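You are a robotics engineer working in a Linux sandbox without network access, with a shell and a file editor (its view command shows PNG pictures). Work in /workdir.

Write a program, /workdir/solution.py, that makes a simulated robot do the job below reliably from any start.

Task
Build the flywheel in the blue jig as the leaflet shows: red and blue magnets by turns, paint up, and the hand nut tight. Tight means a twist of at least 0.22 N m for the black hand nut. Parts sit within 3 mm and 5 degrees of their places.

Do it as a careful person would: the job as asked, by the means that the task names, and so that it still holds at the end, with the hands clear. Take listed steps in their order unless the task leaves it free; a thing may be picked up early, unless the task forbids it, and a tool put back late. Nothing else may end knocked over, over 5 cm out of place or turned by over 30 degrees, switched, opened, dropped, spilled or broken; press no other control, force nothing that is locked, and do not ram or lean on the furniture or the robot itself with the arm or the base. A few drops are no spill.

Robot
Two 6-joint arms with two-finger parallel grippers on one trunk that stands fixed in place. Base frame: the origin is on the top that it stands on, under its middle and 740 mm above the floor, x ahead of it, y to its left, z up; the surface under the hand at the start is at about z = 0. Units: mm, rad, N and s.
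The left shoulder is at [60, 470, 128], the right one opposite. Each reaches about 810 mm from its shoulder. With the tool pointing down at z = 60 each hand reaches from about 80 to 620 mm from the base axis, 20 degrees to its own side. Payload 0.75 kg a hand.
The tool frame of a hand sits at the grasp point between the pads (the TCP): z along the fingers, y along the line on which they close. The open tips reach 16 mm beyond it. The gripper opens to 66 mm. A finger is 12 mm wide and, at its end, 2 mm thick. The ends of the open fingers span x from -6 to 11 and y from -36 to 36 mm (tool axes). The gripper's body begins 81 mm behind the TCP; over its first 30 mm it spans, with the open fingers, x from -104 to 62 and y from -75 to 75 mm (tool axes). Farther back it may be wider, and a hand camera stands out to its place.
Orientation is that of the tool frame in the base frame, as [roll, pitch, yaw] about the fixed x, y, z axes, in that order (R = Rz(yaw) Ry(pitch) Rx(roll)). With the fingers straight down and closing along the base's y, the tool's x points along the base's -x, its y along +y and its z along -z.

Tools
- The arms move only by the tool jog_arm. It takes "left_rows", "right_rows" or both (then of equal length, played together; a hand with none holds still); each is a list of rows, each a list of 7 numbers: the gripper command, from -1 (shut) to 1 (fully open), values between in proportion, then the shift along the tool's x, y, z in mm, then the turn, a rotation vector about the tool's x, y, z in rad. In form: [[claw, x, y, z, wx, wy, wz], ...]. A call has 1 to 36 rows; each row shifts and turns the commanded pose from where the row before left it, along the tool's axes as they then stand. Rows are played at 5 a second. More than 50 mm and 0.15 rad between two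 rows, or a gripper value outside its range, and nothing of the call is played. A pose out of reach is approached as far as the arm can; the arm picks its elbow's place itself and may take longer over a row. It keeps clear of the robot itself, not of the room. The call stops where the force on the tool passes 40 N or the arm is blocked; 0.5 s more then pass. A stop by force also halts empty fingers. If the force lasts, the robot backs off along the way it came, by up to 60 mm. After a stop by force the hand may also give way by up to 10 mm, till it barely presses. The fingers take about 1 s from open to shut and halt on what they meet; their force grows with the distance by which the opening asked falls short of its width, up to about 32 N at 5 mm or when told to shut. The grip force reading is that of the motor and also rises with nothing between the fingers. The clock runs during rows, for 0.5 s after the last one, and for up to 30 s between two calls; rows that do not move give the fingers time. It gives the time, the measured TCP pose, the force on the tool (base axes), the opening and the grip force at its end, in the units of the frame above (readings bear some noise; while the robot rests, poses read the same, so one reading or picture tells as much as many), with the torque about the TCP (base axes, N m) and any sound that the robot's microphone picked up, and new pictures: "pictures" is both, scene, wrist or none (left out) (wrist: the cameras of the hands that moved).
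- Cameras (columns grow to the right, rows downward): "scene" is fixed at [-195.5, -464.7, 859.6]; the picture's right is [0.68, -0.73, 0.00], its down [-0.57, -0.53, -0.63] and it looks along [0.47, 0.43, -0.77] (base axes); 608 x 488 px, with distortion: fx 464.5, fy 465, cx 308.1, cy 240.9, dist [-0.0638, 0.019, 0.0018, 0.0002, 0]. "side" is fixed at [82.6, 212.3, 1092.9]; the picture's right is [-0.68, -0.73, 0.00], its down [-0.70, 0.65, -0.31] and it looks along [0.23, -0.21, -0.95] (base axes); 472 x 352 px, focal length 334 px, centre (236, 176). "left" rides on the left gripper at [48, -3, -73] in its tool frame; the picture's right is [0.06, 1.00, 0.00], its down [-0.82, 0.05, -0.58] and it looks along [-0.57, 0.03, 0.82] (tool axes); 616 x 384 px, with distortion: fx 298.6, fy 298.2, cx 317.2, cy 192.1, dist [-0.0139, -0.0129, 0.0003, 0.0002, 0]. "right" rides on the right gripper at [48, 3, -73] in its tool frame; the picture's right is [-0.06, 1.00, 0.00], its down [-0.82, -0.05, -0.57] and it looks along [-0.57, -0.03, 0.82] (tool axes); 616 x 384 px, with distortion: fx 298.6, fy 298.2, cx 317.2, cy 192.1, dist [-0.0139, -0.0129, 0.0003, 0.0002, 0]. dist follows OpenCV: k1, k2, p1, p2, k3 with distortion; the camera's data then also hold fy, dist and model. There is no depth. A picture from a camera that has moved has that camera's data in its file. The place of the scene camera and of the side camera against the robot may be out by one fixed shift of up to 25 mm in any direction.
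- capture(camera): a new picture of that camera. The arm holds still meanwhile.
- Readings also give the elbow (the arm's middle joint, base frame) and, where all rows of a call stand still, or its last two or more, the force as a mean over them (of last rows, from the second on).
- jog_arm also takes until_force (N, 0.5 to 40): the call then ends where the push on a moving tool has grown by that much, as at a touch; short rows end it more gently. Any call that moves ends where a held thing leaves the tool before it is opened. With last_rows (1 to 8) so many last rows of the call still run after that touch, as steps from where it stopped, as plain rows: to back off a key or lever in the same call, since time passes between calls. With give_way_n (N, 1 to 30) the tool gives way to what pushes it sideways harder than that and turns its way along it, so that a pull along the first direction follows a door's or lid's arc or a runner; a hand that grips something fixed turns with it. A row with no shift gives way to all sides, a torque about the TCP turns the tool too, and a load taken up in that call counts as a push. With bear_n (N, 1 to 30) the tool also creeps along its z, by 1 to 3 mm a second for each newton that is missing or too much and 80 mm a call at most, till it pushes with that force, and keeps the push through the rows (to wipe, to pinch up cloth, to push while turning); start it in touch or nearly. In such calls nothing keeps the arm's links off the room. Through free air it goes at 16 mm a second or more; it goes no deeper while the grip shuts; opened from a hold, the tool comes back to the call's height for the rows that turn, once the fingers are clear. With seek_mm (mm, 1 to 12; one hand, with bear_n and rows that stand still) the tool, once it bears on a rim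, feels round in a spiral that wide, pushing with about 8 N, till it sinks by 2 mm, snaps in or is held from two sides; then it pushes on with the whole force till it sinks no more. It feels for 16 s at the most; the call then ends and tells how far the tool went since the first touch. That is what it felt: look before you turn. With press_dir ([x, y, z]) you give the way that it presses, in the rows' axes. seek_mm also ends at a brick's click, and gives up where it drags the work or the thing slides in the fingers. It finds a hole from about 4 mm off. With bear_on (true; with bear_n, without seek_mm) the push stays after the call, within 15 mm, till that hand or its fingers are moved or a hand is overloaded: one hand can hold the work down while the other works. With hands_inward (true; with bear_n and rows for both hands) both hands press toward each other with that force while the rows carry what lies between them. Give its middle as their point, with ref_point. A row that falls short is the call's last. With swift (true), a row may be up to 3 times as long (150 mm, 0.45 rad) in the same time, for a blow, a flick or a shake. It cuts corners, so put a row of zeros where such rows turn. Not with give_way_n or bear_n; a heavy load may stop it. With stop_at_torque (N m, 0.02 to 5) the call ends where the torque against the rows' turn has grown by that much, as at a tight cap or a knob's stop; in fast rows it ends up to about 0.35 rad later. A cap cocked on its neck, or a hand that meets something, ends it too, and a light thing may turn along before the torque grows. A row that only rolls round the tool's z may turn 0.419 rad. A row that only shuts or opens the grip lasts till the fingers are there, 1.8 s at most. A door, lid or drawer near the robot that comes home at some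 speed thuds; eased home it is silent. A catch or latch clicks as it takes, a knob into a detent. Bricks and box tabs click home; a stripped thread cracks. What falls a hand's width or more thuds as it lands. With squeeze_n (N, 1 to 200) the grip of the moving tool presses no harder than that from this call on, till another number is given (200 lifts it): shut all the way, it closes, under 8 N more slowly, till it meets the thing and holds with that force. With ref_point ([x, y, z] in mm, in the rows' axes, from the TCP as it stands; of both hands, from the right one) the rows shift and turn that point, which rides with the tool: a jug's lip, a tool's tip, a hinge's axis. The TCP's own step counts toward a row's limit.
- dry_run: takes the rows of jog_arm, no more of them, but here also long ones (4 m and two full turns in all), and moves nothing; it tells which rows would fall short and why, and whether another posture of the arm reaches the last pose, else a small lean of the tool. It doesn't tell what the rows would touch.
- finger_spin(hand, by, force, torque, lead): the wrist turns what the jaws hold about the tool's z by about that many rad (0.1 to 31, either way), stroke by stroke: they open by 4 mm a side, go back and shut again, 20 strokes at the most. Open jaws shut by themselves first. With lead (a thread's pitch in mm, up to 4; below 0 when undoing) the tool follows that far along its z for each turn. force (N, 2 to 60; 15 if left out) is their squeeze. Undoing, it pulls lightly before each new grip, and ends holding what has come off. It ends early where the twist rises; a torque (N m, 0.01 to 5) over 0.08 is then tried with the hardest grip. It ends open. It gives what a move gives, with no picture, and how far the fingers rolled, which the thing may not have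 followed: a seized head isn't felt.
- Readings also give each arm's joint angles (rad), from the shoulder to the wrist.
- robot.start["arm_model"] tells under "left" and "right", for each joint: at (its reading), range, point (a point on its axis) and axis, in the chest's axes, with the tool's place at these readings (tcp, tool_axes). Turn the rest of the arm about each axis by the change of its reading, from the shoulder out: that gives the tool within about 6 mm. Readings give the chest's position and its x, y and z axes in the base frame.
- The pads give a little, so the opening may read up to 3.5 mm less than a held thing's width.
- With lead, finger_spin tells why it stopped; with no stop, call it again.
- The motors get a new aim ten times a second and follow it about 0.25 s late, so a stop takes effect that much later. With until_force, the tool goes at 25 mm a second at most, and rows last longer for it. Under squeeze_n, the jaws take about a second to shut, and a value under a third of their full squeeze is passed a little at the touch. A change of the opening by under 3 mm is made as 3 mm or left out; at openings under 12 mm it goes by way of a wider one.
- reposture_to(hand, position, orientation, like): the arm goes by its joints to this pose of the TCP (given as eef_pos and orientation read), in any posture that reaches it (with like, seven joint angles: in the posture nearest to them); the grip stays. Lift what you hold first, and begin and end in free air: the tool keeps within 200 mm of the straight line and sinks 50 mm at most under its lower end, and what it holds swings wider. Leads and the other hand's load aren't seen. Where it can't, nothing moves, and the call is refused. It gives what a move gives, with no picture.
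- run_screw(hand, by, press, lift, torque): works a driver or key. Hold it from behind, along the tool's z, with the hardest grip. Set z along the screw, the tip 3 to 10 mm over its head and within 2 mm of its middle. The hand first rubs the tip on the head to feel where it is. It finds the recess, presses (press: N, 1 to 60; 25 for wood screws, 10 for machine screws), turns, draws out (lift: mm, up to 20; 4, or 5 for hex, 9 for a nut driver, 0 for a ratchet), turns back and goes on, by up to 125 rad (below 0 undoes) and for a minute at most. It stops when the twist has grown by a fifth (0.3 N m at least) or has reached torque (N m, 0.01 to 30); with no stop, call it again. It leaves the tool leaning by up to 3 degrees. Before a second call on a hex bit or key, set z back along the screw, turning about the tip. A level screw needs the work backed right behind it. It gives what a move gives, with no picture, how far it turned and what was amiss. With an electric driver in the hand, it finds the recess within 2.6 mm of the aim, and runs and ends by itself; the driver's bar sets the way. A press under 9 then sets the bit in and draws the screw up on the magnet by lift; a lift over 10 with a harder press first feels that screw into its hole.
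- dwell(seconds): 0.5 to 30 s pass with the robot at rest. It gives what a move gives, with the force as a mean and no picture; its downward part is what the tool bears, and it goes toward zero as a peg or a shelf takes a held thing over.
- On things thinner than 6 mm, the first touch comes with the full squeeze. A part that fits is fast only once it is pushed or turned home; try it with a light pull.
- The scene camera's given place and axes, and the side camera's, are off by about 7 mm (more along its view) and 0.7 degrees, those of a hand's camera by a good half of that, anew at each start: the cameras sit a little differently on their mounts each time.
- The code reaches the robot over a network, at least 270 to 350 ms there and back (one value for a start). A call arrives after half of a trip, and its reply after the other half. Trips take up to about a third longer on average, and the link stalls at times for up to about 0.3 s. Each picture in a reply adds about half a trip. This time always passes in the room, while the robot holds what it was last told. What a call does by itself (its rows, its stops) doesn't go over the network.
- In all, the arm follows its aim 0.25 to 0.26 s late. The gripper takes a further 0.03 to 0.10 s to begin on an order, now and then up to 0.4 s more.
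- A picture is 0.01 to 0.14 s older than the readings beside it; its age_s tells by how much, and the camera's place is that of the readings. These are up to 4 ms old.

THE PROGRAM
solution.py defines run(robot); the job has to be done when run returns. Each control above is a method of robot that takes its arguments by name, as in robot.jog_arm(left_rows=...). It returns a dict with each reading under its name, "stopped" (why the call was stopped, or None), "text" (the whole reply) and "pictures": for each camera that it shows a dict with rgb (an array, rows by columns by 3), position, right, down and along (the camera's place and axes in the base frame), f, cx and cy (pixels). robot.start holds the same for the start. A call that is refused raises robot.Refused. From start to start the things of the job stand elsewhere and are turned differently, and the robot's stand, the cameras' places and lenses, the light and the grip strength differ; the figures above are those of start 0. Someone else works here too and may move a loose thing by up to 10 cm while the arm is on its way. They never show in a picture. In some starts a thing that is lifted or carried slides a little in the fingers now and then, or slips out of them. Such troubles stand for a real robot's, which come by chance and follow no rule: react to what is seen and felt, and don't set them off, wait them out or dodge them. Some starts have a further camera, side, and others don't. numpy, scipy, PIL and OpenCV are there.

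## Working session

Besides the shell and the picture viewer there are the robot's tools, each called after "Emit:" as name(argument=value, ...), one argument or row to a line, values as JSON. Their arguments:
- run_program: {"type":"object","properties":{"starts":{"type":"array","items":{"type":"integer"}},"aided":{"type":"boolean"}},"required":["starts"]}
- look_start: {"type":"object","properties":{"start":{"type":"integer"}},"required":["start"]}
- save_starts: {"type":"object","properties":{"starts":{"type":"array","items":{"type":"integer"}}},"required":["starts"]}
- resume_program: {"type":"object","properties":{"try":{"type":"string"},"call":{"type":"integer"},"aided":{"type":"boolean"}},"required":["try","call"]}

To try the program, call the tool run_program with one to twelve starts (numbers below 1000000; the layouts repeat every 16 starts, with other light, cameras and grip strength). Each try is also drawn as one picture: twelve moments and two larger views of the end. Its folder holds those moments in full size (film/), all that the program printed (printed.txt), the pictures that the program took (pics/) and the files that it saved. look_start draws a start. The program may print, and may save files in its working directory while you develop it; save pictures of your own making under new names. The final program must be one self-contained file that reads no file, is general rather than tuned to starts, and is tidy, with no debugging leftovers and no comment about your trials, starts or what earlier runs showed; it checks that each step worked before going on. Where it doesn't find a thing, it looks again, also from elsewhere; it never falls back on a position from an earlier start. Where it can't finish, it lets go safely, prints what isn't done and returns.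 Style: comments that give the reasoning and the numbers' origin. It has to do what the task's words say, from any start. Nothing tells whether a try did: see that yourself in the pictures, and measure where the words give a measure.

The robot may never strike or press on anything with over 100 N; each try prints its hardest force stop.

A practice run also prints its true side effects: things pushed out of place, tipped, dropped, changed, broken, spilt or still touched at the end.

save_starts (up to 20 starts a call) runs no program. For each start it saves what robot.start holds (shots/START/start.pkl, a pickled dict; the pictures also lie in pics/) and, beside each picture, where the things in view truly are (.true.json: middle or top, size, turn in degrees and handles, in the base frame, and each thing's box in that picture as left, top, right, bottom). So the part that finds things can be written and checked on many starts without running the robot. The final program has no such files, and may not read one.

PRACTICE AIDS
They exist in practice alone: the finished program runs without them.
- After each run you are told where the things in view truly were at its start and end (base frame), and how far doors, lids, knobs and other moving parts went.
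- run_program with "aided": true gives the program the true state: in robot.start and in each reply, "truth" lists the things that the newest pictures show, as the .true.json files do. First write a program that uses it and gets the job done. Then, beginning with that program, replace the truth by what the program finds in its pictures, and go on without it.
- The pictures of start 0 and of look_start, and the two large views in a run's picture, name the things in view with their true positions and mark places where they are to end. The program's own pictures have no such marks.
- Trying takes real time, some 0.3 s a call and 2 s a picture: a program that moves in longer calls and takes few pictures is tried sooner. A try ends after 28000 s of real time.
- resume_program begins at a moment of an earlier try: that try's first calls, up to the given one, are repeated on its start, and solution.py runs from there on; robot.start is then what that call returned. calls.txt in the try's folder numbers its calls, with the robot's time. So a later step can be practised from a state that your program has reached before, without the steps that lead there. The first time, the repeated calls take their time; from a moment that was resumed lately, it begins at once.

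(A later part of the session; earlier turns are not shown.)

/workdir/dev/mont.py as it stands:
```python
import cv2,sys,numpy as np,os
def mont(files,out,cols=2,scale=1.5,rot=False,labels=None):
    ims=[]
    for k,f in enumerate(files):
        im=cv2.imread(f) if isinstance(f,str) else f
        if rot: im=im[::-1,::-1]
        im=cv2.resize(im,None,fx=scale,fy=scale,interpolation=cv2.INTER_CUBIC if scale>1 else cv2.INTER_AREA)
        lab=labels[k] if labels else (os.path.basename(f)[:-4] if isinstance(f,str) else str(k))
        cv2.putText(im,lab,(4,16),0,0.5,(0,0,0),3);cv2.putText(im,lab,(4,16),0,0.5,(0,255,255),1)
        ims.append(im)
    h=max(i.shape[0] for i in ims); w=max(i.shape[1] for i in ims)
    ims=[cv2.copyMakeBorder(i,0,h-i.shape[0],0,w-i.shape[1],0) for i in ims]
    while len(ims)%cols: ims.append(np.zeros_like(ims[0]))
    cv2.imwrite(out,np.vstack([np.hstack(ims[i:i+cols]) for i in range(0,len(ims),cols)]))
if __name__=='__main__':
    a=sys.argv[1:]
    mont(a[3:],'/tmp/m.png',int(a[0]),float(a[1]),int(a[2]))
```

Emit:
run_program(
  starts=[0,8,10,12,15],
  aided=true,
)

```text
start 0: the program ran to its end; ended at 271 s after 99 calls; force stops 0; side effects: none; picture: runs/013_start0/film.png
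truly, at the start (base frame, mm): flywheel cup middle [128.0, 111.0, 17.0], turned -151.0 degrees; flywheel hub middle [367.0, 200.0, 12.0], turned -51.0 degrees; steel rivet middle [104.0, -267.0, 11.0], turned 154.0 degrees; steel rivet middle [246.0, -328.0, 11.0], turned 41.0 degrees; steel rivet middle [503.0, -369.0, 11.0], turned -135.0 degrees; steel rivet middle [498.0, -237.0, 11.0], turned 97.0 degrees; steel rivet middle [386.0, -385.0, 11.0], turned -64.0 degrees; steel rivet middle [217.0, -385.0, 11.0], turned 83.0 degrees; magnet cage middle [338.0, 350.0, 13.0], turned -63.0 degrees; red magnet middle [122.0, -22.0, 12.0], turned 180.0 degrees; blue magnet middle [181.0, -236.0, 12.0], turned -100.0 degrees; red magnet middle [309.0, -152.0, 17.0], turned 0.0 degrees; blue magnet middle [302.0, -251.0, 12.0], turned -17.0 degrees; red magnet middle [224.0, -99.0, 12.0], turned 100.0 degrees; blue magnet middle [351.0, -208.0, 17.0], turned 0.0 degrees; red magnet middle [393.0, -152.0, 17.0], turned 0.0 degrees
truly, at the end (base frame, mm): flywheel cup middle [320.0, 10.0, 47.0], turned -90.0 degrees; flywheel hub middle [320.0, 10.0, 46.0], turned -89.0 degrees; steel rivet middle [104.0, -267.0, 11.0], turned 154.0 degrees; steel rivet middle [246.0, -328.0, 11.0], turned 41.0 degrees; steel rivet middle [503.0, -369.0, 11.0], turned -135.0 degrees; steel rivet middle [498.0, -237.0, 11.0], turned 97.0 degrees; steel rivet middle [386.0, -385.0, 11.0], turned -64.0 degrees; steel rivet middle [217.0, -385.0, 11.0], turned 83.0 degrees; magnet cage middle [338.0, 350.0, 13.0], turned -63.0 degrees; red magnet middle [122.0, -22.0, 12.0], turned 180.0 degrees; blue magnet middle [181.0, -236.0, 12.0], turned -100.0 degrees; red magnet middle [309.0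, -152.0, 17.0], turned 0.0 degrees; blue magnet middle [302.0, -251.0, 12.0], turned -17.0 degrees; red magnet middle [224.0, -99.0, 12.0], turned 100.0 degrees; blue magnet middle [351.0, -208.0, 17.0], turned 0.0 degrees; red magnet middle [393.0, -152.0, 17.0], turned 0.0 degrees
Not done: the rivet isn't in
t 271.1 cpu 46

start 8: the program ran to its end; ended at 1680 s after 509 calls; force stops 0; side effects: none; picture: runs/013_start8/film.png
truly, at the start (base frame, mm): flywheel cup middle [212.0, 193.0, 17.0], turned -153.0 degrees; flywheel hub middle [470.0, 55.0, 12.0], turned 139.0 degrees; steel rivet middle [527.0, -276.0, 11.0], turned -163.0 degrees; steel rivet middle [146.0, -282.0, 11.0], turned -100.0 degrees; steel rivet middle [146.0, -318.0, 11.0], turned -114.0 degrees; steel rivet middle [352.0, -451.0, 11.0], turned 164.0 degrees; steel rivet middle [241.0, -304.0, 11.0], turned 19.0 degrees; steel rivet middle [386.0, -394.0, 11.0], turned -45.0 degrees; magnet cage middle [266.0, 343.0, 13.0], turned -178.0 degrees; red magnet middle [199.0, -67.0, 12.0], turned -179.0 degrees; blue magnet middle [232.0, -236.0, 12.0], turned 31.0 degrees; red magnet middle [235.0, -103.0, 12.0], turned -126.0 degrees; blue magnet middle [309.0, -208.0, 17.0], turned 0.0 degrees; red magnet middle [362.0, -103.0, 12.0], turned 34.0 degrees; blue magnet middle [351.0, -208.0, 17.0], turned 0.0 degrees; red magnet middle [393.0, -152.0, 17.0], turned 0.0 degrees
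truly, at the end (base frame, mm): flywheel cup middle [320.0, 10.0, 47.0], turned -90.0 degrees; flywheel hub middle [320.0, 10.0, 46.0], turned -89.0 degrees; steel rivet middle [527.0, -276.0, 11.0], turned -163.0 degrees; steel rivet middle [146.0, -318.0, 11.0], turned -114.0 degrees; steel rivet middle [241.0, -304.0, 11.0], turned 19.0 degrees; steel rivet middle [386.0, -394.0, 11.0], turned -45.0 degrees; magnet cage middle [266.0, 343.0, 13.0], turned -178.0 degrees; red magnet middle [199.0, -67.0, 12.0], turned -179.0 degrees; blue magnet middle [232.0, -236.0, 12.0], turned 31.0 degrees; red magnet middle [235.0, -103.0, 12.0], turned -126.0 degrees; blue magnet middle [309.0, -208.0, 17.0], turned 0.0 degrees; red magnet middle [362.0, -103.0, 12.0], turned 34.0 degrees; blue magnet middle [351.0, -208.0, 17.0], turned 0.0 degrees; red magnet middle [393.0, -152.0, 17.0], turned 0.0 degrees; blue magnet middle [444.0, -255.0, 12.0], turned 76.0 degrees; magnet liner middle [437.0, 383.0, 8.0], turned -83.0 degrees
Not done: the cage isn't in
t 1679.6 cpu 74

start 10: the program ran to its end; ended at 270 s after 89 calls; force stops 0; side effects: none; picture: runs/013_start10/film.png
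truly, at the start (base frame, mm): flywheel cup middle [257.0, 54.0, 17.0], turned -99.0 degrees; flywheel hub middle [466.0, -34.0, 12.0], turned 66.0 degrees; steel rivet middle [462.0, -321.0, 11.0], turned 135.0 degrees; steel rivet middle [334.0, -526.0, 11.0], turned -98.0 degrees; steel rivet middle [290.0, -510.0, 11.0], turned 80.0 degrees; steel rivet middle [197.0, -232.0, 11.0], turned 171.0 degrees; steel rivet middle [194.0, -351.0, 11.0], turned 169.0 degrees; steel rivet middle [655.0, -292.0, 11.0], turned 128.0 degrees; magnet cage middle [213.0, 346.0, 13.0], turned -28.0 degrees; red magnet middle [204.0, -172.0, 12.0], turned 119.0 degrees; blue magnet middle [181.0, -285.0, 12.0], turned 153.0 degrees; red magnet middle [309.0, -252.0, 17.0], turned 0.0 degrees; blue magnet middle [291.0, -365.0, 12.0], turned -59.0 degrees; red magnet middle [344.0, -189.0, 12.0], turned 21.0 degrees; blue magnet middle [366.0, -354.0, 12.0], turned 31.0 degrees; red magnet middle [393.0, -252.0, 17.0], turned 0.0 degrees
truly, at the end (base frame, mm): flywheel cup middle [320.0, -90.0, 47.0], turned -89.0 degrees; flywheel hub middle [322.0, -91.0, 62.0], turned 152.0 degrees; steel rivet middle [462.0, -321.0, 11.0], turned 135.0 degrees; steel rivet middle [334.0, -526.0, 11.0], turned -98.0 degrees; steel rivet middle [290.0, -510.0, 11.0], turned 80.0 degrees; steel rivet middle [197.0, -232.0, 11.0], turned 171.0 degrees; steel rivet middle [194.0, -351.0, 11.0], turned 169.0 degrees; steel rivet middle [655.0, -292.0, 11.0], turned 128.0 degrees; magnet cage middle [213.0, 346.0, 13.0], turned -28.0 degrees; red magnet middle [204.0, -172.0, 12.0], turned 119.0 degrees; blue magnet middle [181.0, -285.0, 12.0], turned 153.0 degrees; red magnet middle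 [309.0, -252.0, 17.0], turned 0.0 degrees; blue magnet middle [291.0, -365.0, 12.0], turned -59.0 degrees; red magnet middle [344.0, -189.0, 12.0], turned 21.0 degrees; blue magnet middle [366.0, -354.0, 12.0], turned 31.0 degrees; red magnet middle [393.0, -252.0, 17.0], turned 0.0 degrees
Not done: the rivet isn't in
t 269.6 cpu 50

start 12: the program ran to its end; ended at 358 s after 125 calls; force stops 0; side effects: none; picture: runs/013_start12/film.png
truly, at the start (base frame, mm): flywheel cup middle [266.0, 132.0, 17.0], turned 135.0 degrees; flywheel hub middle [175.0, -30.0, 12.0], turned -164.0 degrees; steel rivet middle [468.0, -263.0, 11.0], turned 29.0 degrees; steel rivet middle [344.0, -547.0, 11.0], turned 179.0 degrees; steel rivet middle [110.0, -238.0, 11.0], turned 126.0 degrees; steel rivet middle [205.0, -335.0, 11.0], turned 5.0 degrees; steel rivet middle [159.0, -361.0, 11.0], turned 124.0 degrees; magnet cage middle [355.0, 325.0, 13.0], turned 12.0 degrees; red magnet middle [171.0, -101.0, 12.0], turned -59.0 degrees; blue magnet middle [267.0, -308.0, 17.0], turned 0.0 degrees; red magnet middle [176.0, -171.0, 12.0], turned -48.0 degrees; blue magnet middle [309.0, -308.0, 17.0], turned 0.0 degrees; red magnet middle [351.0, -252.0, 17.0], turned 0.0 degrees; blue magnet middle [351.0, -308.0, 17.0], turned 0.0 degrees; red magnet middle [386.0, -210.0, 12.0], turned -51.0 degrees; blue magnet middle [393.0, -308.0, 17.0], turned 0.0 degrees
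truly, at the end (base frame, mm): flywheel cup middle [240.0, 109.0, 17.0], turned 150.0 degrees; flywheel hub middle [175.0, -30.0, 12.0], turned -164.0 degrees; steel rivet middle [468.0, -263.0, 11.0], turned 29.0 degrees; steel rivet middle [344.0, -547.0, 11.0], turned 179.0 degrees; steel rivet middle [110.0, -238.0, 11.0], turned 126.0 degrees; steel rivet middle [205.0, -335.0, 11.0], turned 5.0 degrees; steel rivet middle [159.0, -361.0, 11.0], turned 124.0 degrees; magnet cage middle [355.0, 325.0, 13.0], turned 12.0 degrees; red magnet middle [171.0, -101.0, 12.0], turned -59.0 degrees; blue magnet middle [267.0, -308.0, 17.0], turned 0.0 degrees; red magnet middle [176.0, -171.0, 12.0], turned -48.0 degrees; blue magnet middle [309.0, -308.0, 17.0], turned 0.0 degrees; red magnet middle [351.0, -252.0, 17.0], turned 0.0 degrees; blue magnet middle [351.0, -308.0, 17.0], turned 0.0 degrees; red magnet middle [386.0, -210.0, 12.0], turned -51.0 degrees; blue magnet middle [393.0, -308.0, 17.0], turned 0.0 degrees
Not done: the cup isn't in
t 358.1 cpu 55

start 15: the program ran to its end; ended at 1679 s after 484 calls; force stops 0; side effects: none; picture: runs/013_start15/film.png
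truly, at the start (base frame, mm): flywheel cup middle [67.0, 144.0, 17.0], turned -24.0 degrees; flywheel hub middle [398.0, 30.0, 12.0], turned 24.0 degrees; steel rivet middle [203.0, -223.0, 11.0], turned 157.0 degrees; steel rivet middle [396.0, -244.0, 11.0], turned 127.0 degrees; steel rivet middle [417.0, -341.0, 11.0], turned 37.0 degrees; steel rivet middle [266.0, -29.0, 11.0], turned -156.0 degrees; steel rivet middle [205.0, -358.0, 11.0], turned 140.0 degrees; steel rivet middle [446.0, -294.0, 11.0], turned 26.0 degrees; magnet cage middle [282.0, 467.0, 13.0], turned 99.0 degrees; red magnet middle [211.0, -43.0, 12.0], turned 136.0 degrees; blue magnet middle [190.0, -156.0, 17.0], turned 163.0 degrees; red magnet middle [259.0, -102.0, 17.0], turned 0.0 degrees; blue magnet middle [259.0, -158.0, 17.0], turned 0.0 degrees; red magnet middle [301.0, -102.0, 17.0], turned 0.0 degrees; blue magnet middle [301.0, -158.0, 17.0], turned 0.0 degrees; red magnet middle [387.0, -43.0, 12.0], turned -110.0 degrees
truly, at the end (base frame, mm): flywheel cup middle [270.0, 60.0, 47.0], turned 90.0 degrees; flywheel hub middle [270.0, 59.0, 46.0], turned -90.0 degrees; steel rivet middle [203.0, -223.0, 11.0], turned 157.0 degrees; steel rivet middle [266.0, -29.0, 11.0], turned -156.0 degrees; magnet cage middle [282.0, 467.0, 13.0], turned 99.0 degrees; red magnet middle [211.0, -43.0, 12.0], turned 136.0 degrees; blue magnet middle [190.0, -156.0, 17.0], turned 163.0 degrees; red magnet middle [259.0, -102.0, 17.0], turned 0.0 degrees; blue magnet middle [259.0, -158.0, 17.0], turned 0.0 degrees; red magnet middle [301.0, -102.0, 17.0], turned 0.0 degrees; blue magnet middle [301.0, -158.0, 17.0], turned 0.0 degrees; red magnet middle [387.0, -43.0, 12.0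], turned -110.0 degrees; blue magnet middle [365.0, -165.0, 17.0], turned -162.0 degrees; magnet liner middle [332.0, 290.0, 8.0], turned 120.0 degrees; clamp bar middle [599.0, -254.0, 6.0], turned -80.0 degrees; black hand nut middle [496.0, -256.0, 11.0], turned -134.0 degrees
Not done: the cage isn't in
t 1678.7 cpu 76
```

```bash
cd /workdir; grep -v " ~ " runs/013_start0/out.txt | grep -v "measure\|  part " | cut -c1-170 | head -120
```

```text
30 110 survey 26 views; jig (323.0 6.5 0.0 t0.0 h-0.1) [('m', '(9.7 -190.1 0.0 t0.0 h0.1)'), ('r', '(24.4 -335.7 0.0 t0.0 h0.2)')] leaflet (246.7 -14.4 1.3 t0.5 h-1.8)
30 110 PART cup (131.6 104.5 -0.5 t0.0 h60.0) left cost 0.9
31 144    fit cup 0.55 0.83 0.99 (130.9 108.0 0.9 t1.0 h118.4) [-0.3 3.7 1.4|0.1 1.1 58.4]
31 144    plan cost 1.0 lean 10 opening 13.3 goal 1
32 147    fit cup 0.07 0.11 0.74 (134.2 103.5 -1.5 t0.6 h117.5) [3.2 -4.5 -2.4|0.1 -0.4 -0.9]
32 147 TROUBLE the cup has gone
33 149 PART cup (130.9 108.0 0.9 t1.0 h118.4) left cost 1.0
34 151    fit cup 0.15 0.18 0.97 (113.6 113.3 2.6 t0.6 h175.9) [-17.4 5.2 1.7|1.0 0.0 57.5]
36 155   found cup 0.50 (92.9 153.3 -0.5 t0.0 h120.0)
36 155 PART cup (92.9 153.3 -0.5 t0.0 h120.0) left cost 0.9
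37 158    fit cup 0.65 0.75 0.99 (92.5 154.2 1.1 t0.6 h117.9) [-0.5 1.0 1.6|-0.5 -0.3 -2.1]
37 158    plan cost 0.9 lean 10 opening 13.3 goal 1
38 160    fit cup 0.51 0.84 0.74 (92.5 154.7 0.9 t0.6 h118.0) [0.1 0.5 -0.2|-0.0 0.5 0.1]
41 165    grip 3.5 of 3.3 off [-0.1 0.1 -0.5|0.1 0.1 -0.1] moved [0.0 -0.2 0.1|0.1 -0.0 0.3]
42 167    feel 0.73 0.81 [-0.3 0.1 1.2|-0.8 -0.5 -0.2]
42 167    deliver cost 0.5 goal (0.0 0.0 30.0 t0.0 h180.0)
43 172    feel 0.64 0.80 [0.2 0.0 0.2|-0.3 0.0 0.2]
43 172    jig 0.95 0.35 [-0.1 -0.2 0.3|0.1 -0.0 -0.1]
43 172    over [0.4 0.2 64.7|-0.1 -0.2 -0.5]
44 175    feel 0.80 0.79 [0.0 -0.0 -0.0|-0.2 -0.2 -0.1]
44 175    jig 0.89 0.26 [-0.3 -0.2 -0.2|-0.0 0.0 -0.0]
44 175    over [-0.4 -1.6 9.5|0.1 -0.1 -0.1]
45 176    feel 0.81 0.79 [-0.0 -0.0 0.0|-0.0 -0.0 -0.0]
45 176    jig 0.85 0.26 [-0.2 -0.2 -0.2|-0.0 0.0 -0.1]
45 176    over [-0.7 -0.6 8.3|0.0 -0.1 0.0]
46 178    feel 0.85 0.80 [-0.1 0.0 -0.2|0.3 0.1 -0.0]
46 178    entered [0.6 -0.1 1.1|-0.4 -0.2 0.0] of 0
47 180    down [0.2 -0.2 0.8|-0.1 -0.3 -0.1] of 0.0
50 187    check jig 0.92 [-0.1 -0.1 -0.3|-0.0 0.1 -0.1] part 0.68 0.84 0.99 [0.0 0.3 0.4|0.3 -0.9 0.2]
50 187 PART hub (369.9 197.0 -0.0 t0.0 h38.3) left cost 0.0
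51 190    fit hub 0.82 0.79 1.00 (370.6 196.7 -0.1 t0.2 h38.9) [0.7 -0.3 -0.1|0.1 -0.1 0.6]
51 190    plan cost 0.0 lean 0 opening 41 goal 0
52 192    fit hub 0.71 0.67 0.96 (370.8 196.6 -0.1 t0.3 h39.0) [0.1 -0.1 -0.0|-0.1 -0.2 0.1]
55 197    grip 30.1 of 31.0 off [-0.6 -0.7 -0.6|-0.1 -0.0 -0.1] moved [0.1 0.3 0.1|-0.0 -0.0 0.1]
56 199    feel 0.60 1.00 [0.4 -0.0 -0.2|0.0 -0.1 -0.7]
56 199    deliver cost 0.0 goal (0.0 0.0 34.0 t0.0 h0.0)
57 203    feel 0.65 1.00 [0.1 -0.0 -0.2|0.1 0.1 0.1]
57 203    jig 0.87 0.40 [-0.3 0.2 -0.4|-0.1 -0.0 0.1]
57 203    over [-1.4 -0.4 59.9|0.2 0.1 -0.2]
58 205    feel 0.61 1.00 [0.1 -0.0 -0.1|0.0 -0.0 0.2]
58 205    jig 0.85 0.38 [-0.4 0.5 -0.5|-0.1 -0.1 -0.0]
58 205    over [1.6 -0.8 27.9|-0.1 -0.2 0.1]
59 207    feel 0.63 1.00 [-0.0 0.0 0.0|-0.0 0.0 -0.1]
59 207    jig 0.84 0.39 [-0.3 0.2 -0.3|-0.3 -0.1 0.1]
59 207    over [-0.4 -1.5 27.5|0.1 -0.2 -0.0]
60 208    feel 0.62 1.00 [0.0 0.0 -0.0|0.1 -0.0 0.1]
60 208    jig 0.85 0.38 [-0.0 0.5 -0.6|-0.2 -0.1 0.0]
60 208    over [0.1 -0.6 27.3|-0.1 0.1 -0.1]
61 211    feel 0.64 1.00 [-0.0 -0.0 0.0|-0.1 0.0 -0.0]
61 211    entered [0.3 0.1 19.4|-0.1 -0.1 -0.0] of 18
62 213    down [0.0 0.2 0.6|-0.2 -0.1 -0.1] of 0.0
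65 219    check jig 0.81 [0.4 0.3 -0.5|-0.1 0.1 0.1] part 0.72 0.70 1.00 [0.0 0.3 0.3|-0.1 -0.3 0.6]
65 219 PART rivet (248.4 -333.5 -0.0 t0.0 h0.0) right cost 1.4
67 226    fit rivet 0.66 0.55 1.00 (248.2 -331.8 0.5 t0.3 h-0.0) [-0.2 1.7 0.5|-0.2 -0.2 -0.0]
67 226    fit rivet 0.47 0.39 1.00 (272.8 -325.0 2.7 t80.0 h-170.6) [13.8 6.7 -6.4|110.9 9.1 -132.2]
67 226    fit rivet 0.37 0.31 1.00 (254.4 -327.2 22.1 t179.8 h6.8) [6.1 6.3 0.1|-133.6 -120.2 0.0]
69 230   found rivet 0.63 (405.8 -338.2 2.4 t80.0 h-96.0)
69 230 TROUBLE the rivet can't be reached
70 232 TROUBLE the rivet can't be reached
71 234 TROUBLE the rivet can't be reached
72 235 TROUBLE the rivet can't be reached
73 236 TROUBLE the rivet can't be reached
74 238 TROUBLE the rivet can't be reached
75 239 TROUBLE the rivet can't be reached
76 240 TROUBLE the rivet can't be reached
77 241 TROUBLE the rivet can't be reached
78 243 TROUBLE the rivet can't be reached
79 244 TROUBLE the rivet can't be reached
80 245 TROUBLE the rivet can't be reached
81 247 TROUBLE the rivet can't be reached
82 248 TROUBLE the rivet can't be reached
83 249 TROUBLE the rivet can't be reached
84 250 TROUBLE the rivet can't be reached
85 252 TROUBLE the rivet can't be reached
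86 253 TROUBLE the rivet can't be reached
87 254 TROUBLE the rivet can't be reached
88 256 TROUBLE the rivet can't be reached
89 257 TROUBLE the rivet can't be reached
90 258 TROUBLE the rivet can't be reached
91 260 TROUBLE the rivet can't be reached
92 261 TROUBLE the rivet can't be reached
93 262 TROUBLE the rivet can't be reached
94 264 TROUBLE the rivet can't be reached
95 265 TROUBLE the rivet can't be reached
96 266 TROUBLE the rivet can't be reached
97 268 TROUBLE the rivet can't be reached
98 269 TROUBLE the rivet can't be reached
99 271 END cpu 46
```

```bash
cd /workdir; for s in 8 15; do echo == $s; grep -v " ~ " runs/013_start$s/out.txt | grep -v "measure\|  part \| jig 0\| feel " | cut -c1-150 | head -75; done
```

```text
== 8
29 107 survey 25 views; jig (319.1 11.2 0.0 t0.0 h0.1) [('m', '(9.4 -189.9 0.0 t0.0 h-0.0)'), ('r', '(24.8 -334.4 0.0 t0.0 h-0.0)')] leaflet (218.4 8.
29 107 PART cup (209.9 194.7 -0.5 t0.0 h115.0) left cost 0.8
30 141    fit cup 0.69 0.83 0.98 (210.8 195.2 -0.6 t0.5 h116.5) [0.9 0.4 -0.1|0.4 0.2 1.5]
30 141    plan cost 0.9 lean 10 opening 13.3 goal 1
31 144    fit cup 0.36 0.86 0.51 (210.3 195.1 -0.3 t0.8 h116.4) [-0.4 0.2 0.2|-1.1 0.1 -0.0]
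34 149    grip 3.6 of 3.3 off [-0.7 1.9 -0.2|-0.3 -0.1 -0.5] moved [0.2 -1.1 -0.0|-0.0 -0.1 0.5]
35 151    deliver cost 0.4 goal (0.0 0.0 30.0 t0.0 h180.0)
36 156    over [-1.1 -1.6 67.7|-0.4 -0.3 -0.6]
37 159    over [0.4 -1.4 11.2|-0.4 -0.2 -0.1]
38 161    entered [1.0 -3.1 7.4|-5.8 -1.1 0.1] of 0
39 164    over [0.6 0.8 6.4|3.3 -0.1 0.1]
40 166    over [0.6 -1.1 7.7|0.1 -0.1 -0.1]
41 168    entered [0.7 -0.6 1.2|-0.3 -0.2 -0.0] of 0
42 170    down [0.2 -0.5 1.1|-0.2 0.0 -0.0] of 0.0
45 176 PART hub (470.6 56.9 -0.0 t0.0 h-130.2) left cost 0.9
46 181    fit hub 0.82 0.85 1.00 (469.6 56.0 -0.3 t0.1 h-131.5) [-1.0 -0.9 -0.3|0.1 -0.0 -1.3]
46 181    plan cost 0.9 lean 10 opening 41 goal 0
47 183    fit hub 0.74 0.76 0.87 (469.4 56.0 -0.5 t0.3 h-131.4) [-0.1 -0.0 -0.2|0.1 0.0 0.1]
50 188    grip 30.4 of 31.0 off [-0.4 0.7 -0.7|-0.2 -0.1 0.0] moved [0.1 -0.1 -0.4|0.0 -0.0 -0.0]
51 190    deliver cost 0.3 goal (0.0 0.0 34.0 t0.0 h0.0)
53 200    over [1.7 -0.1 66.9|-0.2 -0.2 0.1]
54 203    over [-0.6 -1.7 24.9|0.1 0.3 -0.0]
55 204    over [0.1 0.2 25.1|0.3 -0.2 0.1]
56 207    entered [0.4 0.1 18.8|-0.1 -0.0 -0.2] of 18
57 209    down [0.1 -0.4 0.6|0.0 0.1 -0.1] of 0.0
60 215 PART rivet (143.8 -280.2 -0.0 t0.0 h0.0) right cost 1.5
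62 223    fit rivet 0.67 0.64 1.00 (144.2 -283.1 0.2 t0.5 h0.0) [0.3 -2.8 0.2|-0.2 -0.5 0.0]
62 223    fit rivet 0.42 0.43 1.00 (156.5 -260.5 1.9 t80.1 h-119.0) [7.5 10.2 -7.2|80.8 47.6 -96.1]
62 223    fit rivet 0.49 0.50 1.00 (147.7 -276.9 21.6 t179.5 h121.4) [3.9 3.4 -0.4|-133.6 120.2 0.7]
62 223    plan cost 1.5 lean 0 opening 21 goal 8
63 225    fit rivet 0.66 0.63 1.00 (144.7 -283.0 -0.2 t0.7 h0.0) [0.5 0.1 -0.4|-0.2 -0.1 -0.0]
65 229    grip 9.6 of 11.0 off [-0.6 0.5 -0.7|0.0 0.1 -0.1] moved [0.6 0.2 0.1|-0.2 0.2 -0.0]
66 231    deliver cost 1.3 goal (-0.3 26.7 22.0 t0.0 h-149.1)
67 238    over [2.0 1.4 46.5|1.2 -0.8 -0.0]
68 240    over [-0.0 -0.2 18.1|0.9 -0.2 -0.2]
69 243    entered [-0.3 -0.9 9.2|0.0 0.2 0.1] of 12
70 244    down [-0.1 -0.5 3.1|-0.1 0.1 0.2] of 3.5
73 250 PART rivet (350.8 -450.0 -0.0 t0.0 h0.0) right cost 1.1
74 255    fit rivet 0.71 0.63 1.00 (352.0 -449.3 0.4 t0.4 h-0.1) [1.1 0.6 0.4|0.1 -0.4 -0.1]
74 255    fit rivet 0.50 0.45 1.00 (378.1 -451.2 2.3 t79.9 h173.9) [16.5 -0.0 -6.7|-112.5 6.0 134.3]
74 255    fit rivet 0.41 0.35 1.00 (359.4 -449.2 22.7 t179.7 h25.1) [8.6 0.7 0.7|178.7 -18.6 0.1]
74 255    plan cost 1.1 lean 0 opening 21 goal 11
75 258    fit rivet 0.73 0.64 1.00 (351.7 -449.3 0.9 t0.9 h-0.1) [-0.3 -0.1 0.5|0.6 -0.2 0.0]
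77 262    grip 9.6 of 11.0 off [-0.8 -0.4 0.2|0.2 -0.1 -0.0] moved [0.3 -0.2 0.4|-0.1 -0.0 0.0]
78 264    deliver cost 2.3 goal (0.6 -27.3 22.0 t0.0 h75.9)
79 269    over [-2.2 -0.2 34.0|-0.4 -0.5 0.2]
80 272    over [0.4 0.8 22.4|0.2 0.3 0.1]
81 274    entered [-0.3 0.6 12.6|0.4 0.2 -0.2] of 12
82 276    down [0.1 1.3 7.5|0.4 0.2 -0.2] of 4.5
85 282 PART cage (264.8 344.5 -0.0 t0.0 h0.0) left cost 1.9
87 289    fit cage 0.63 0.57 1.00 (265.3 344.2 0.1 t0.6 h0.6) [0.5 -0.4 0.1|0.5 0.3 0.6]
132 433 TROUBLE no cage was found
170 559 TROUBLE no cage was found
212 688 TROUBLE no cage was found
254 826 TROUBLE no cage was found
296 968 TROUBLE no cage was found
338 1108 TROUBLE no cage was found
381 1252 TROUBLE no cage was found
423 1393 TROUBLE no cage was found
466 1538 TROUBLE no cage was found
508 1676 TROUBLE no cage was found
509 1680 END cpu 74
== 15
32 119 survey 28 views; jig (267.1 60.7 0.0 t0.0 h0.5) [('m', '(9.8 -190.0 0.0 t0.0 h-0.1)'), ('r', '(25.3 -334.0 0.0 t0.0 h-0.1)')] leaflet (231.5 -7
32 119 PART cup (62.6 141.5 -0.5 t0.0 h65.0) left cost 0.6
33 155    fit cup 0.57 0.85 1.00 (64.5 143.4 -1.4 t0.9 h66.1) [1.7 1.7 -0.9|0.5 -0.8 1.1]
33 155    plan cost 0.6 lean 10 opening 13.3 goal 1
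34 158    fit cup 0.62 0.85 0.81 (66.1 144.4 -1.3 t0.7 h66.4) [1.6 1.3 0.0|-0.8 0.2 0.3]
37 163    grip 3.5 of 3.3 off [0.3 -0.2 0.0|-0.1 0.0 -0.1] moved [0.0 -0.0 0.2|-0.1 0.0 -0.5]
38 165    deliver cost 0.3 goal (0.0 0.0 30.0 t0.0 h180.0)
39 171    over [-0.0 0.2 65.0|-0.7 -0.0 0.3]
40 174    over [-0.5 0.1 9.0|0.1 0.3 0.3]
41 176    entered [-0.2 -0.0 0.8|0.2 0.2 0.1] of 0
42 178    down [-0.2 -0.2 0.9|-0.1 0.1 0.0] of 0.0
45 185 PART hub (396.7 32.4 -0.0 t0.0 h114.9) left cost 0.3
46 189    fit hub 0.75 0.75 1.00 (396.4 31.6 0.2 t0.1 h114.5) [-0.3 -0.8 0.2|-0.1 -0.0 -0.4]
46 189    plan cost 0.3 lean 0 opening 41 goal 0
47 191    fit hub 0.09 0.12 0.89 (409.4 34.8 0.5 t0.9 h113.5) [12.8 3.1 0.3|0.7 -0.7 -1.0]
47 191 TROUBLE the hub has gone
48 193 PART hub (396.4 31.6 0.2 t0.1 h114.5) left cost 0.3
49 195    fit hub 0.23 0.21 1.00 (413.8 55.9 2.9 t0.3 h-157.0) [17.4 24.3 2.8|0.3 -0.2 88.5]
51 200   found hub 0.65 (417.8 63.0 -0.0 t0.0 h114.9)
51 200 PART hub (417.8 63.0 -0.0 t0.0 h114.9) left cost 0.1
52 203    fit hub 0.78 0.75 1.00 (417.7 63.8 0.1 t0.3 h114.1) [-0.1 0.8 0.1|-0.3 0.1 -0.8]
52 203    plan cost 0.1 lean 0 opening 41 goal 0
53 206    fit hub 0.73 0.69 0.94 (418.1 64.3 0.6 t0.4 h114.2) [0.4 0.5 0.6|-0.0 -0.2 0.1]
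56 211    grip 30.2 of 31.0 off [0.0 0.3 0.2|-0.2 0.1 -0.1] moved [0.8 0.3 -0.3|0.0 0.1 -0.0]
57 213    deliver cost 0.0 goal (0.0 0.0 34.0 t0.0 h0.0)
58 219    over [0.6 0.1 62.1|0.0 0.1 -0.5]
59 221    over [0.3 -0.6 28.3|0.0 -0.2 0.3]
60 224    entered [0.2 -0.4 19.2|-0.2 -0.3 -0.3] of 18
61 226    down [0.2 0.4 0.7|-0.0 -0.2 -0.1] of 0.0
64 232 PART rivet (447.9 -290.9 -0.0 t0.0 h0.0) right cost 1.7
66 240    fit rivet 0.76 0.63 1.00 (448.2 -290.8 0.2 t0.7 h0.0) [0.1 0.0 0.2|0.5 -0.5 0.0]
66 240    plan cost 1.8 lean 0 opening 21 goal 33
67 243    fit rivet 0.77 0.64 1.00 (447.7 -291.2 0.7 t1.2 h0.0) [-0.5 -0.5 0.5|0.5 -0.0 0.0]
69 246    grip 9.5 of 11.0 off [-0.6 0.6 -0.6|-0.1 0.0 -0.2] moved [0.8 0.4 0.2|-0.1 0.1 0.0]
70 248    deliver cost 2.8 goal (-0.2 -27.1 22.0 t0.0 h44.9)
71 254    over [-0.6 -0.6 34.8|-0.1 0.3 0.3]
72 256    over [0.1 -6.2 20.4|-11.4 -3.6 0.5]
73 259    over [0.8 0.3 20.5|0.3 -0.3 0.2]
74 262    entered [0.1 -0.5 12.2|0.1 -0.0 -0.3] of 12
75 264    down [0.6 2.1 8.4|0.8 -0.2 -0.3] of 3.0
78 270 PART rivet (397.6 -245.5 -0.0 t0.0 h0.0) right cost 1.9
79 274    fit rivet 0.72 0.74 1.00 (397.9 -242.3 0.7 t0.2 h-0.0) [0.3 3.2 0.7|-0.1 -0.2 -0.0]
79 274    plan cost 1.9 lean 10 opening 21 goal 22
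80 276    fit rivet 0.69 0.64 1.00 (397.7 -242.8 0.9 t0.6 h-0.0) [-0.3 -0.5 0.2|0.2 -0.5 0.0]
82 280    grip 9.5 of 11.0 off [-1.0 -0.3 -0.4|-0.2 0.0 -0.2] moved [1.5 -0.1 0.8|0.1 0.3 -0.1]
83 283    deliver cost 2.0 goal (-0.0 26.9 22.0 t0.0 h59.9)
84 289    over [1.1 -2.4 45.1|-12.0 -3.1 -0.6]
85 292    over [-1.5 0.5 20.7|-12.8 -2.2 0.2]
86 295    over [-3.2 2.6 22.3|0.2 -0.0 0.5]
87 297    over [-3.2 2.2 22.4|0.6 -0.1 0.1]
88 299    entered [-4.3 4.3 12.4|9.4 -1.9 -0.7] of 12
89 303    down [-5.3 1.4 11.5|0.2 0.2 0.4] of 11.5
92 309 PART cage (276.0 465.2 -0.0 t0.0 h11.2) left cost 1.9
94 316    fit cage 0.64 0.58 1.00 (275.2 465.6 0.5 t0.6 h10.4) [-0.9 0.3 0.5|0.5 -0.4 -0.8]
97 324   found cage 0.51 (274.8 465.4 -0.0 t0.0 h11.2)
97 324 PART cage (274.8 465.4 -0.0 t0.0 h11.2) left cost 1.9
98 327    fit cage 0.66 0.57 1.00 (275.0 465.5 0.5 t0.7 h10.4) [0.1 0.0 0.5|0.6 -0.5 -0.8]
143 474 TROUBLE no cage was found
186 615 TROUBLE no cage was found
230 779 TROUBLE no cage was found
270 913 TROUBLE no cage was found
314 1078 TROUBLE no cage was found
354 1211 TROUBLE no cage was found
398 1376 TROUBLE no cage was found
438 1510 TROUBLE no cage was found
482 1674 TROUBLE no cage was found
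484 1679 END cpu 76
```

```bash
cd /workdir; for s in 10 12; do echo == $s; grep -v " ~ " runs/013_start$s/out.txt | grep -v "measure\|  part \| jig 0" | cut -c1-150 | head -62; done
```

```text
== 10
31 118 survey 27 views; jig (320.7 -93.2 0.0 t0.0 h0.1) [('m', '(9.4 -189.5 0.0 t0.0 h0.0)'), ('r', '(25.0 -334.2 0.0 t0.0 h0.0)')] leaflet (238.9 58.
31 118 PART cup (255.7 54.5 -0.5 t0.0 h170.0) right cost 3.0
33 157    fit cup 0.43 0.86 1.00 (257.1 50.5 -1.2 t0.6 h170.9) [1.3 -3.9 -0.7|-0.6 -0.1 0.9]
33 157    plan cost 2.9 lean 10 opening 13.3 goal 1
34 160    fit cup 0.46 0.91 0.84 (257.5 49.7 -0.9 t0.3 h170.9) [0.5 -1.0 0.2|0.9 0.1 0.0]
36 164    grip 3.5 of 3.3 off [-0.1 0.2 -0.0|0.2 0.2 0.1] moved [-0.0 -0.1 0.1|-0.1 -0.1 0.3]
37 166    feel 0.85 0.86 [-0.3 0.1 0.6|-0.7 -0.6 -0.9]
37 166    deliver cost 0.3 goal (0.0 0.0 30.0 t0.0 h180.0)
38 171    feel 0.82 0.86 [0.1 0.0 0.4|-0.4 0.1 0.1]
38 171    over [-0.0 0.5 65.8|-0.1 0.4 -0.6]
39 174    feel 0.89 0.85 [0.0 -0.0 -0.1|-0.0 -0.2 0.0]
39 174    over [-0.0 0.6 8.4|0.1 0.1 0.2]
40 176    feel 0.88 0.85 [-0.0 0.0 -0.3|0.3 -0.1 0.0]
40 176    entered [-0.2 0.2 0.9|0.6 -0.2 -0.0] of 0
41 178    down [0.1 0.2 0.8|0.1 0.0 0.1] of 0.0
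44 184 PART hub (465.8 -36.4 -0.0 t0.0 h-84.3) right cost 1.3
45 192    fit hub 0.78 0.78 1.00 (466.2 -36.5 -1.4 t0.3 h-83.9) [0.5 -0.1 -1.4|-0.2 0.2 0.4]
45 192    plan cost 1.3 lean 10 opening 41 goal 0
46 195    fit hub 0.69 0.71 0.91 (466.1 -36.7 -1.2 t0.4 h-83.9) [-0.1 -0.2 0.2|0.0 0.1 -0.0]
48 198    grip 30.4 of 31.0 off [0.7 0.4 0.2|0.1 -0.0 0.1] moved [-1.0 -0.5 0.9|0.1 -0.1 0.0]
49 201    feel 0.61 1.00 [1.1 0.1 -0.9|-0.0 -0.0 -0.0]
49 201    deliver cost 0.3 goal (0.0 0.0 34.0 t0.0 h0.0)
50 206    feel 0.62 1.00 [0.1 0.0 -0.2|0.0 0.0 0.2]
50 206    over [-1.4 1.1 60.5|-0.2 0.1 -0.3]
51 208    feel 0.65 1.00 [-0.0 -0.0 -0.0|0.0 -0.1 -0.2]
51 208    over [0.1 -0.5 26.9|0.0 -0.0 0.2]
52 211    feel 0.64 1.00 [-0.0 0.0 -0.0|-0.1 -0.1 0.1]
52 211    entered [0.3 0.1 18.4|0.0 -0.1 -0.2] of 18
53 213    down [2.3 -0.7 13.4|0.9 -0.4 -0.3] of 0.0
56 219 PART rivet (335.8 -528.3 -0.0 t0.0 h0.0) right cost 1.1
57 223    fit rivet 0.68 0.58 1.00 (336.3 -528.1 0.3 t0.5 h0.0) [0.4 0.1 0.3|0.1 -0.4 0.0]
57 223    fit rivet 0.44 0.47 1.00 (361.7 -527.9 2.1 t79.7 h-173.0) [15.2 -1.0 -6.9|111.8 6.8 -133.9]
57 223    fit rivet 0.42 0.48 1.00 (343.1 -530.3 22.2 t179.5 h-72.0) [7.4 -2.0 0.2|-155.6 89.8 -0.4]
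59 227   found rivet 0.72 (278.0 -399.9 2.4 t80.0 h0.0)
59 227 TROUBLE the rivet can't be reached
60 230 TROUBLE the rivet can't be reached
61 231 TROUBLE the rivet can't be reached
62 232 TROUBLE the rivet can't be reached
63 233 TROUBLE the rivet can't be reached
64 235 TROUBLE the rivet can't be reached
65 236 TROUBLE the rivet can't be reached
66 237 TROUBLE the rivet can't be reached
67 239 TROUBLE the rivet can't be reached
68 240 TROUBLE the rivet can't be reached
69 241 TROUBLE the rivet can't be reached
70 243 TROUBLE the rivet can't be reached
71 244 TROUBLE the rivet can't be reached
72 245 TROUBLE the rivet can't be reached
73 247 TROUBLE the rivet can't be reached
74 248 TROUBLE the rivet can't be reached
75 249 TROUBLE the rivet can't be reached
76 251 TROUBLE the rivet can't be reached
77 252 TROUBLE the rivet can't be reached
78 253 TROUBLE the rivet can't be reached
79 255 TROUBLE the rivet can't be reached
80 256 TROUBLE the rivet can't be reached
81 257 TROUBLE the rivet can't be reached
82 259 TROUBLE the rivet can't be reached
83 260 TROUBLE the rivet can't be reached
84 261 TROUBLE the rivet can't be reached
85 263 TROUBLE the rivet can't be reached
86 264 TROUBLE the rivet can't be reached
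== 12
31 111 survey 27 views; jig (321.4 -90.8 0.0 t0.0 h0.0) [('m', '(9.9 -189.4 0.0 t0.0 h0.0)'), ('r', '(25.3 -334.3 0.0 t0.0 h0.0)')] leaflet (229.4 63.
31 111 PART cup (265.5 137.7 -0.5 t0.0 h170.0) left cost 0.2
32 144    fit cup 0.72 0.75 0.97 (267.7 130.3 0.1 t0.5 h44.9) [2.0 -7.4 0.6|0.6 -0.1 -125.1]
32 144    plan cost 0.2 lean 0 opening 13.3 goal (241.2 109.1 0.0 t0.0 h40.0)
33 147    fit cup 0.52 0.77 0.75 (267.8 131.0 0.6 t0.6 h44.7) [0.1 0.9 0.5|-0.7 0.2 -0.1]
36 152    grip 3.6 of 3.3 off [-0.5 -0.2 -0.6|0.0 -0.0 0.1] moved [0.3 -0.0 0.1|-0.0 0.1 0.2]
37 154    feel 0.65 0.83 [-0.3 0.2 0.8|-0.3 -0.2 -0.4]
37 154    deliver cost 0.0 goal spot (241.2 109.1 0.0 t0.0 h40.0)
38 156    feel 0.68 0.84 [0.0 0.0 -0.0|-0.2 -0.1 -0.0]
39 159    put down [0.5 -1.1 -0.0|-0.3 -0.2 -0.1]
41 162 PART cup (241.7 108.0 0.0 t0.0 h40.0) left cost 0.1
42 165    fit cup 0.74 0.80 0.97 (241.8 107.2 -0.1 t0.7 h39.9) [-0.1 -0.9 -0.1|0.2 -0.7 -0.1]
42 165    plan cost 0.2 lean 1 opening 13.3 goal (241.2 109.1 0.0 t0.0 h60.0)
43 168    fit cup 0.63 0.80 0.72 (242.0 108.0 0.4 t0.8 h39.7) [0.5 0.9 0.5|-0.0 1.4 -0.2]
45 172    grip 3.6 of 3.3 off [-0.3 0.6 -0.6|-0.3 0.1 -0.1] moved [0.4 -0.6 0.2|0.2 0.1 0.1]
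46 174    feel 0.69 0.83 [-0.3 0.0 1.6|1.5 0.4 0.1]
46 174    deliver cost 0.0 goal spot (241.2 109.1 0.0 t0.0 h60.0)
47 177    feel 0.78 0.83 [0.0 -0.0 0.0|0.2 -0.1 0.1]
48 180    put down [0.4 0.3 0.9|-0.4 -0.2 0.0]
50 183 PART cup (241.7 109.4 0.0 t0.0 h60.0) left cost 0.1
51 186    fit cup 0.71 0.75 0.98 (241.8 108.8 0.2 t0.9 h60.2) [-0.1 -0.7 0.2|0.1 -0.9 0.2]
51 186    plan cost 0.2 lean 0 opening 13.3 goal (241.2 109.1 0.0 t0.0 h20.0)
52 190    fit cup 0.64 0.79 0.78 (242.1 108.9 0.6 t0.7 h60.2) [0.4 -0.0 0.4|0.5 0.5 0.1]
54 194    grip 3.6 of 3.3 off [-0.9 -0.7 -0.6|0.3 -0.2 -0.0] moved [0.2 0.3 0.3|-0.1 -0.0 0.3]
55 196    feel 0.60 0.82 [-0.6 0.1 1.0|-0.8 -0.8 -0.8]
55 196    deliver cost 0.0 goal spot (241.2 109.1 0.0 t0.0 h20.0)
56 199    feel 0.70 0.82 [-0.1 0.0 0.0|-0.2 -0.1 -0.3]
57 201    put down [0.2 -0.1 0.9|-0.3 -0.0 0.1]
59 205 PART cup (241.5 109.0 0.0 t0.0 h20.0) left cost 0.1
60 208    fit cup 0.71 0.78 0.98 (241.1 108.3 0.3 t0.8 h20.0) [-0.6 -0.8 0.3|0.1 -0.8 0.0]
60 208    plan cost 0.2 lean 1 opening 13.3 goal (241.2 109.1 0.0 t0.0 h40.0)
61 210    fit cup 0.65 0.79 0.76 (241.2 109.1 0.1 t0.6 h19.9) [0.5 0.8 -0.2|-0.1 1.4 -0.2]
63 214    grip 3.6 of 3.3 off [-0.9 0.3 -0.5|0.1 0.1 -0.0] moved [0.7 0.2 0.1|-0.0 0.1 0.1]
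64 216    feel 0.73 0.84 [-0.6 -0.1 1.6|0.7 -0.7 -0.3]
64 216    deliver cost 0.0 goal spot (241.2 109.1 0.0 t0.0 h40.0)
65 219    feel 0.76 0.84 [-0.1 0.0 0.1|-0.0 0.1 0.0]
66 221    put down [0.6 -0.7 -0.3|-0.1 0.0 -0.2]
68 225 PART cup (241.9 108.5 0.0 t0.0 h40.0) left cost 0.1
69 228    fit cup 0.72 0.79 0.98 (241.8 107.3 -0.1 t0.5 h39.8) [-0.2 -1.2 -0.1|0.2 -0.5 -0.2]
69 228    plan cost 0.2 lean 0 opening 13.3 goal (241.2 109.1 0.0 t0.0 h60.0)
70 232    fit cup 0.63 0.81 0.72 (241.7 108.7 0.4 t0.8 h39.7) [0.3 1.3 0.4|0.1 1.2 -0.1]
72 236    grip 3.6 of 3.3 off [0.3 0.6 -0.5|-0.1 -0.1 -0.1] moved [0.2 -0.6 0.1|0.2 0.0 0.4]
73 238    feel 0.69 0.84 [0.4 0.0 1.7|1.7 0.5 -1.0]
73 238    deliver cost 0.0 goal spot (241.2 109.1 0.0 t0.0 h60.0)
74 241    feel 0.78 0.84 [0.0 -0.0 0.0|0.1 -0.1 -0.0]
75 243    put down [0.9 -0.8 1.0|-0.2 -0.1 -0.0]
77 247 PART cup (242.2 108.3 0.0 t0.0 h60.0) left cost 0.1
78 249    fit cup 0.70 0.77 0.97 (242.0 107.5 0.6 t0.8 h60.3) [-0.4 -0.9 0.6|0.3 -0.8 0.3]
78 249    plan cost 0.2 lean 1 opening 13.3 goal (241.2 109.1 0.0 t0.0 h100.0)
79 252    fit cup 0.62 0.80 0.69 (242.1 108.5 0.2 t0.4 h60.0) [0.2 1.2 -0.4|-0.7 0.4 -0.3]
82 257    grip 3.6 of 3.3 off [-0.2 0.1 0.2|-0.1 -0.1 0.0] moved [0.1 -0.2 0.1|0.2 -0.1 -0.2]
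83 259    feel 0.66 0.83 [-0.4 -0.0 0.8|0.3 0.0 0.8]
83 259    deliver cost 0.0 goal spot (241.2 109.1 0.0 t0.0 h100.0)
84 263    feel 0.77 0.83 [-0.1 -0.0 0.1|0.2 0.2 0.0]
85 265    put down [0.0 -0.4 -0.8|-0.1 -0.0 0.0]
87 269 PART cup (241.2 108.8 0.0 t0.0 h100.0) left cost 0.1
88 271    fit cup 0.72 0.77 0.98 (241.3 107.7 -0.1 t0.7 h100.0) [-0.1 -1.1 -0.1|0.1 -0.7 -0.0]
88 271    plan cost 0.2 lean 0 opening 13.3 goal (241.2 109.1 0.0 t0.0 h80.0)
89 274    fit cup 0.58 0.79 0.70 (241.1 108.3 0.7 t0.5 h100.0) [-0.1 0.7 0.8|-0.5 0.5 0.0]
92 279    grip 3.4 of 3.3 off [2.4 1.2 1.0|0.0 0.6 0.1] moved [-0.2 -0.5 0.1|0.1 -0.1 -0.3]
93 281    feel 0.45 0.87 [4.2 0.6 -0.7|0.5 -5.3 2.7]
93 281    deliver cost 0.0 goal spot (241.2 109.1 0.0 t0.0 h80.0)
```

```bash
cd /workdir/dev; cat sn.py; python3 sn.py 013_start15 '00(6[6-9]|7[0-9]|8[0-9]|9[2-4])_(fit_rivet|feel|check|fit_cage)' 6 300
```

```text
"""sn.py RUN pattern [cols] [size]: montage of snaps"""
import sys,glob,cv2,os,re
from mont import mont
fs=[f for r in sorted(glob.glob(f'/workdir/runs/{sys.argv[1]}')) for f in sorted(glob.glob(r+'/snaps/*.jpg')) if re.search(sys.argv[2],os.path.basename(f))]
cols=int(sys.argv[3]) if len(sys.argv)>3 else 4;size=int(sys.argv[4]) if len(sys.argv)>4 else 400
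ims=[cv2.imread(f) for f in fs][:36]
mont([cv2.resize(i,None,fx=size/max(i.shape[:2]),fy=size/max(i.shape[:2]),interpolation=cv2.INTER_AREA) for i in ims],'/tmp/m.png',cols,1,labels=[f.split('start')[-1].split('/')[0]+':'+os.path.basename(f)[:-4] for f in fs]);print(len(fs))
18
```

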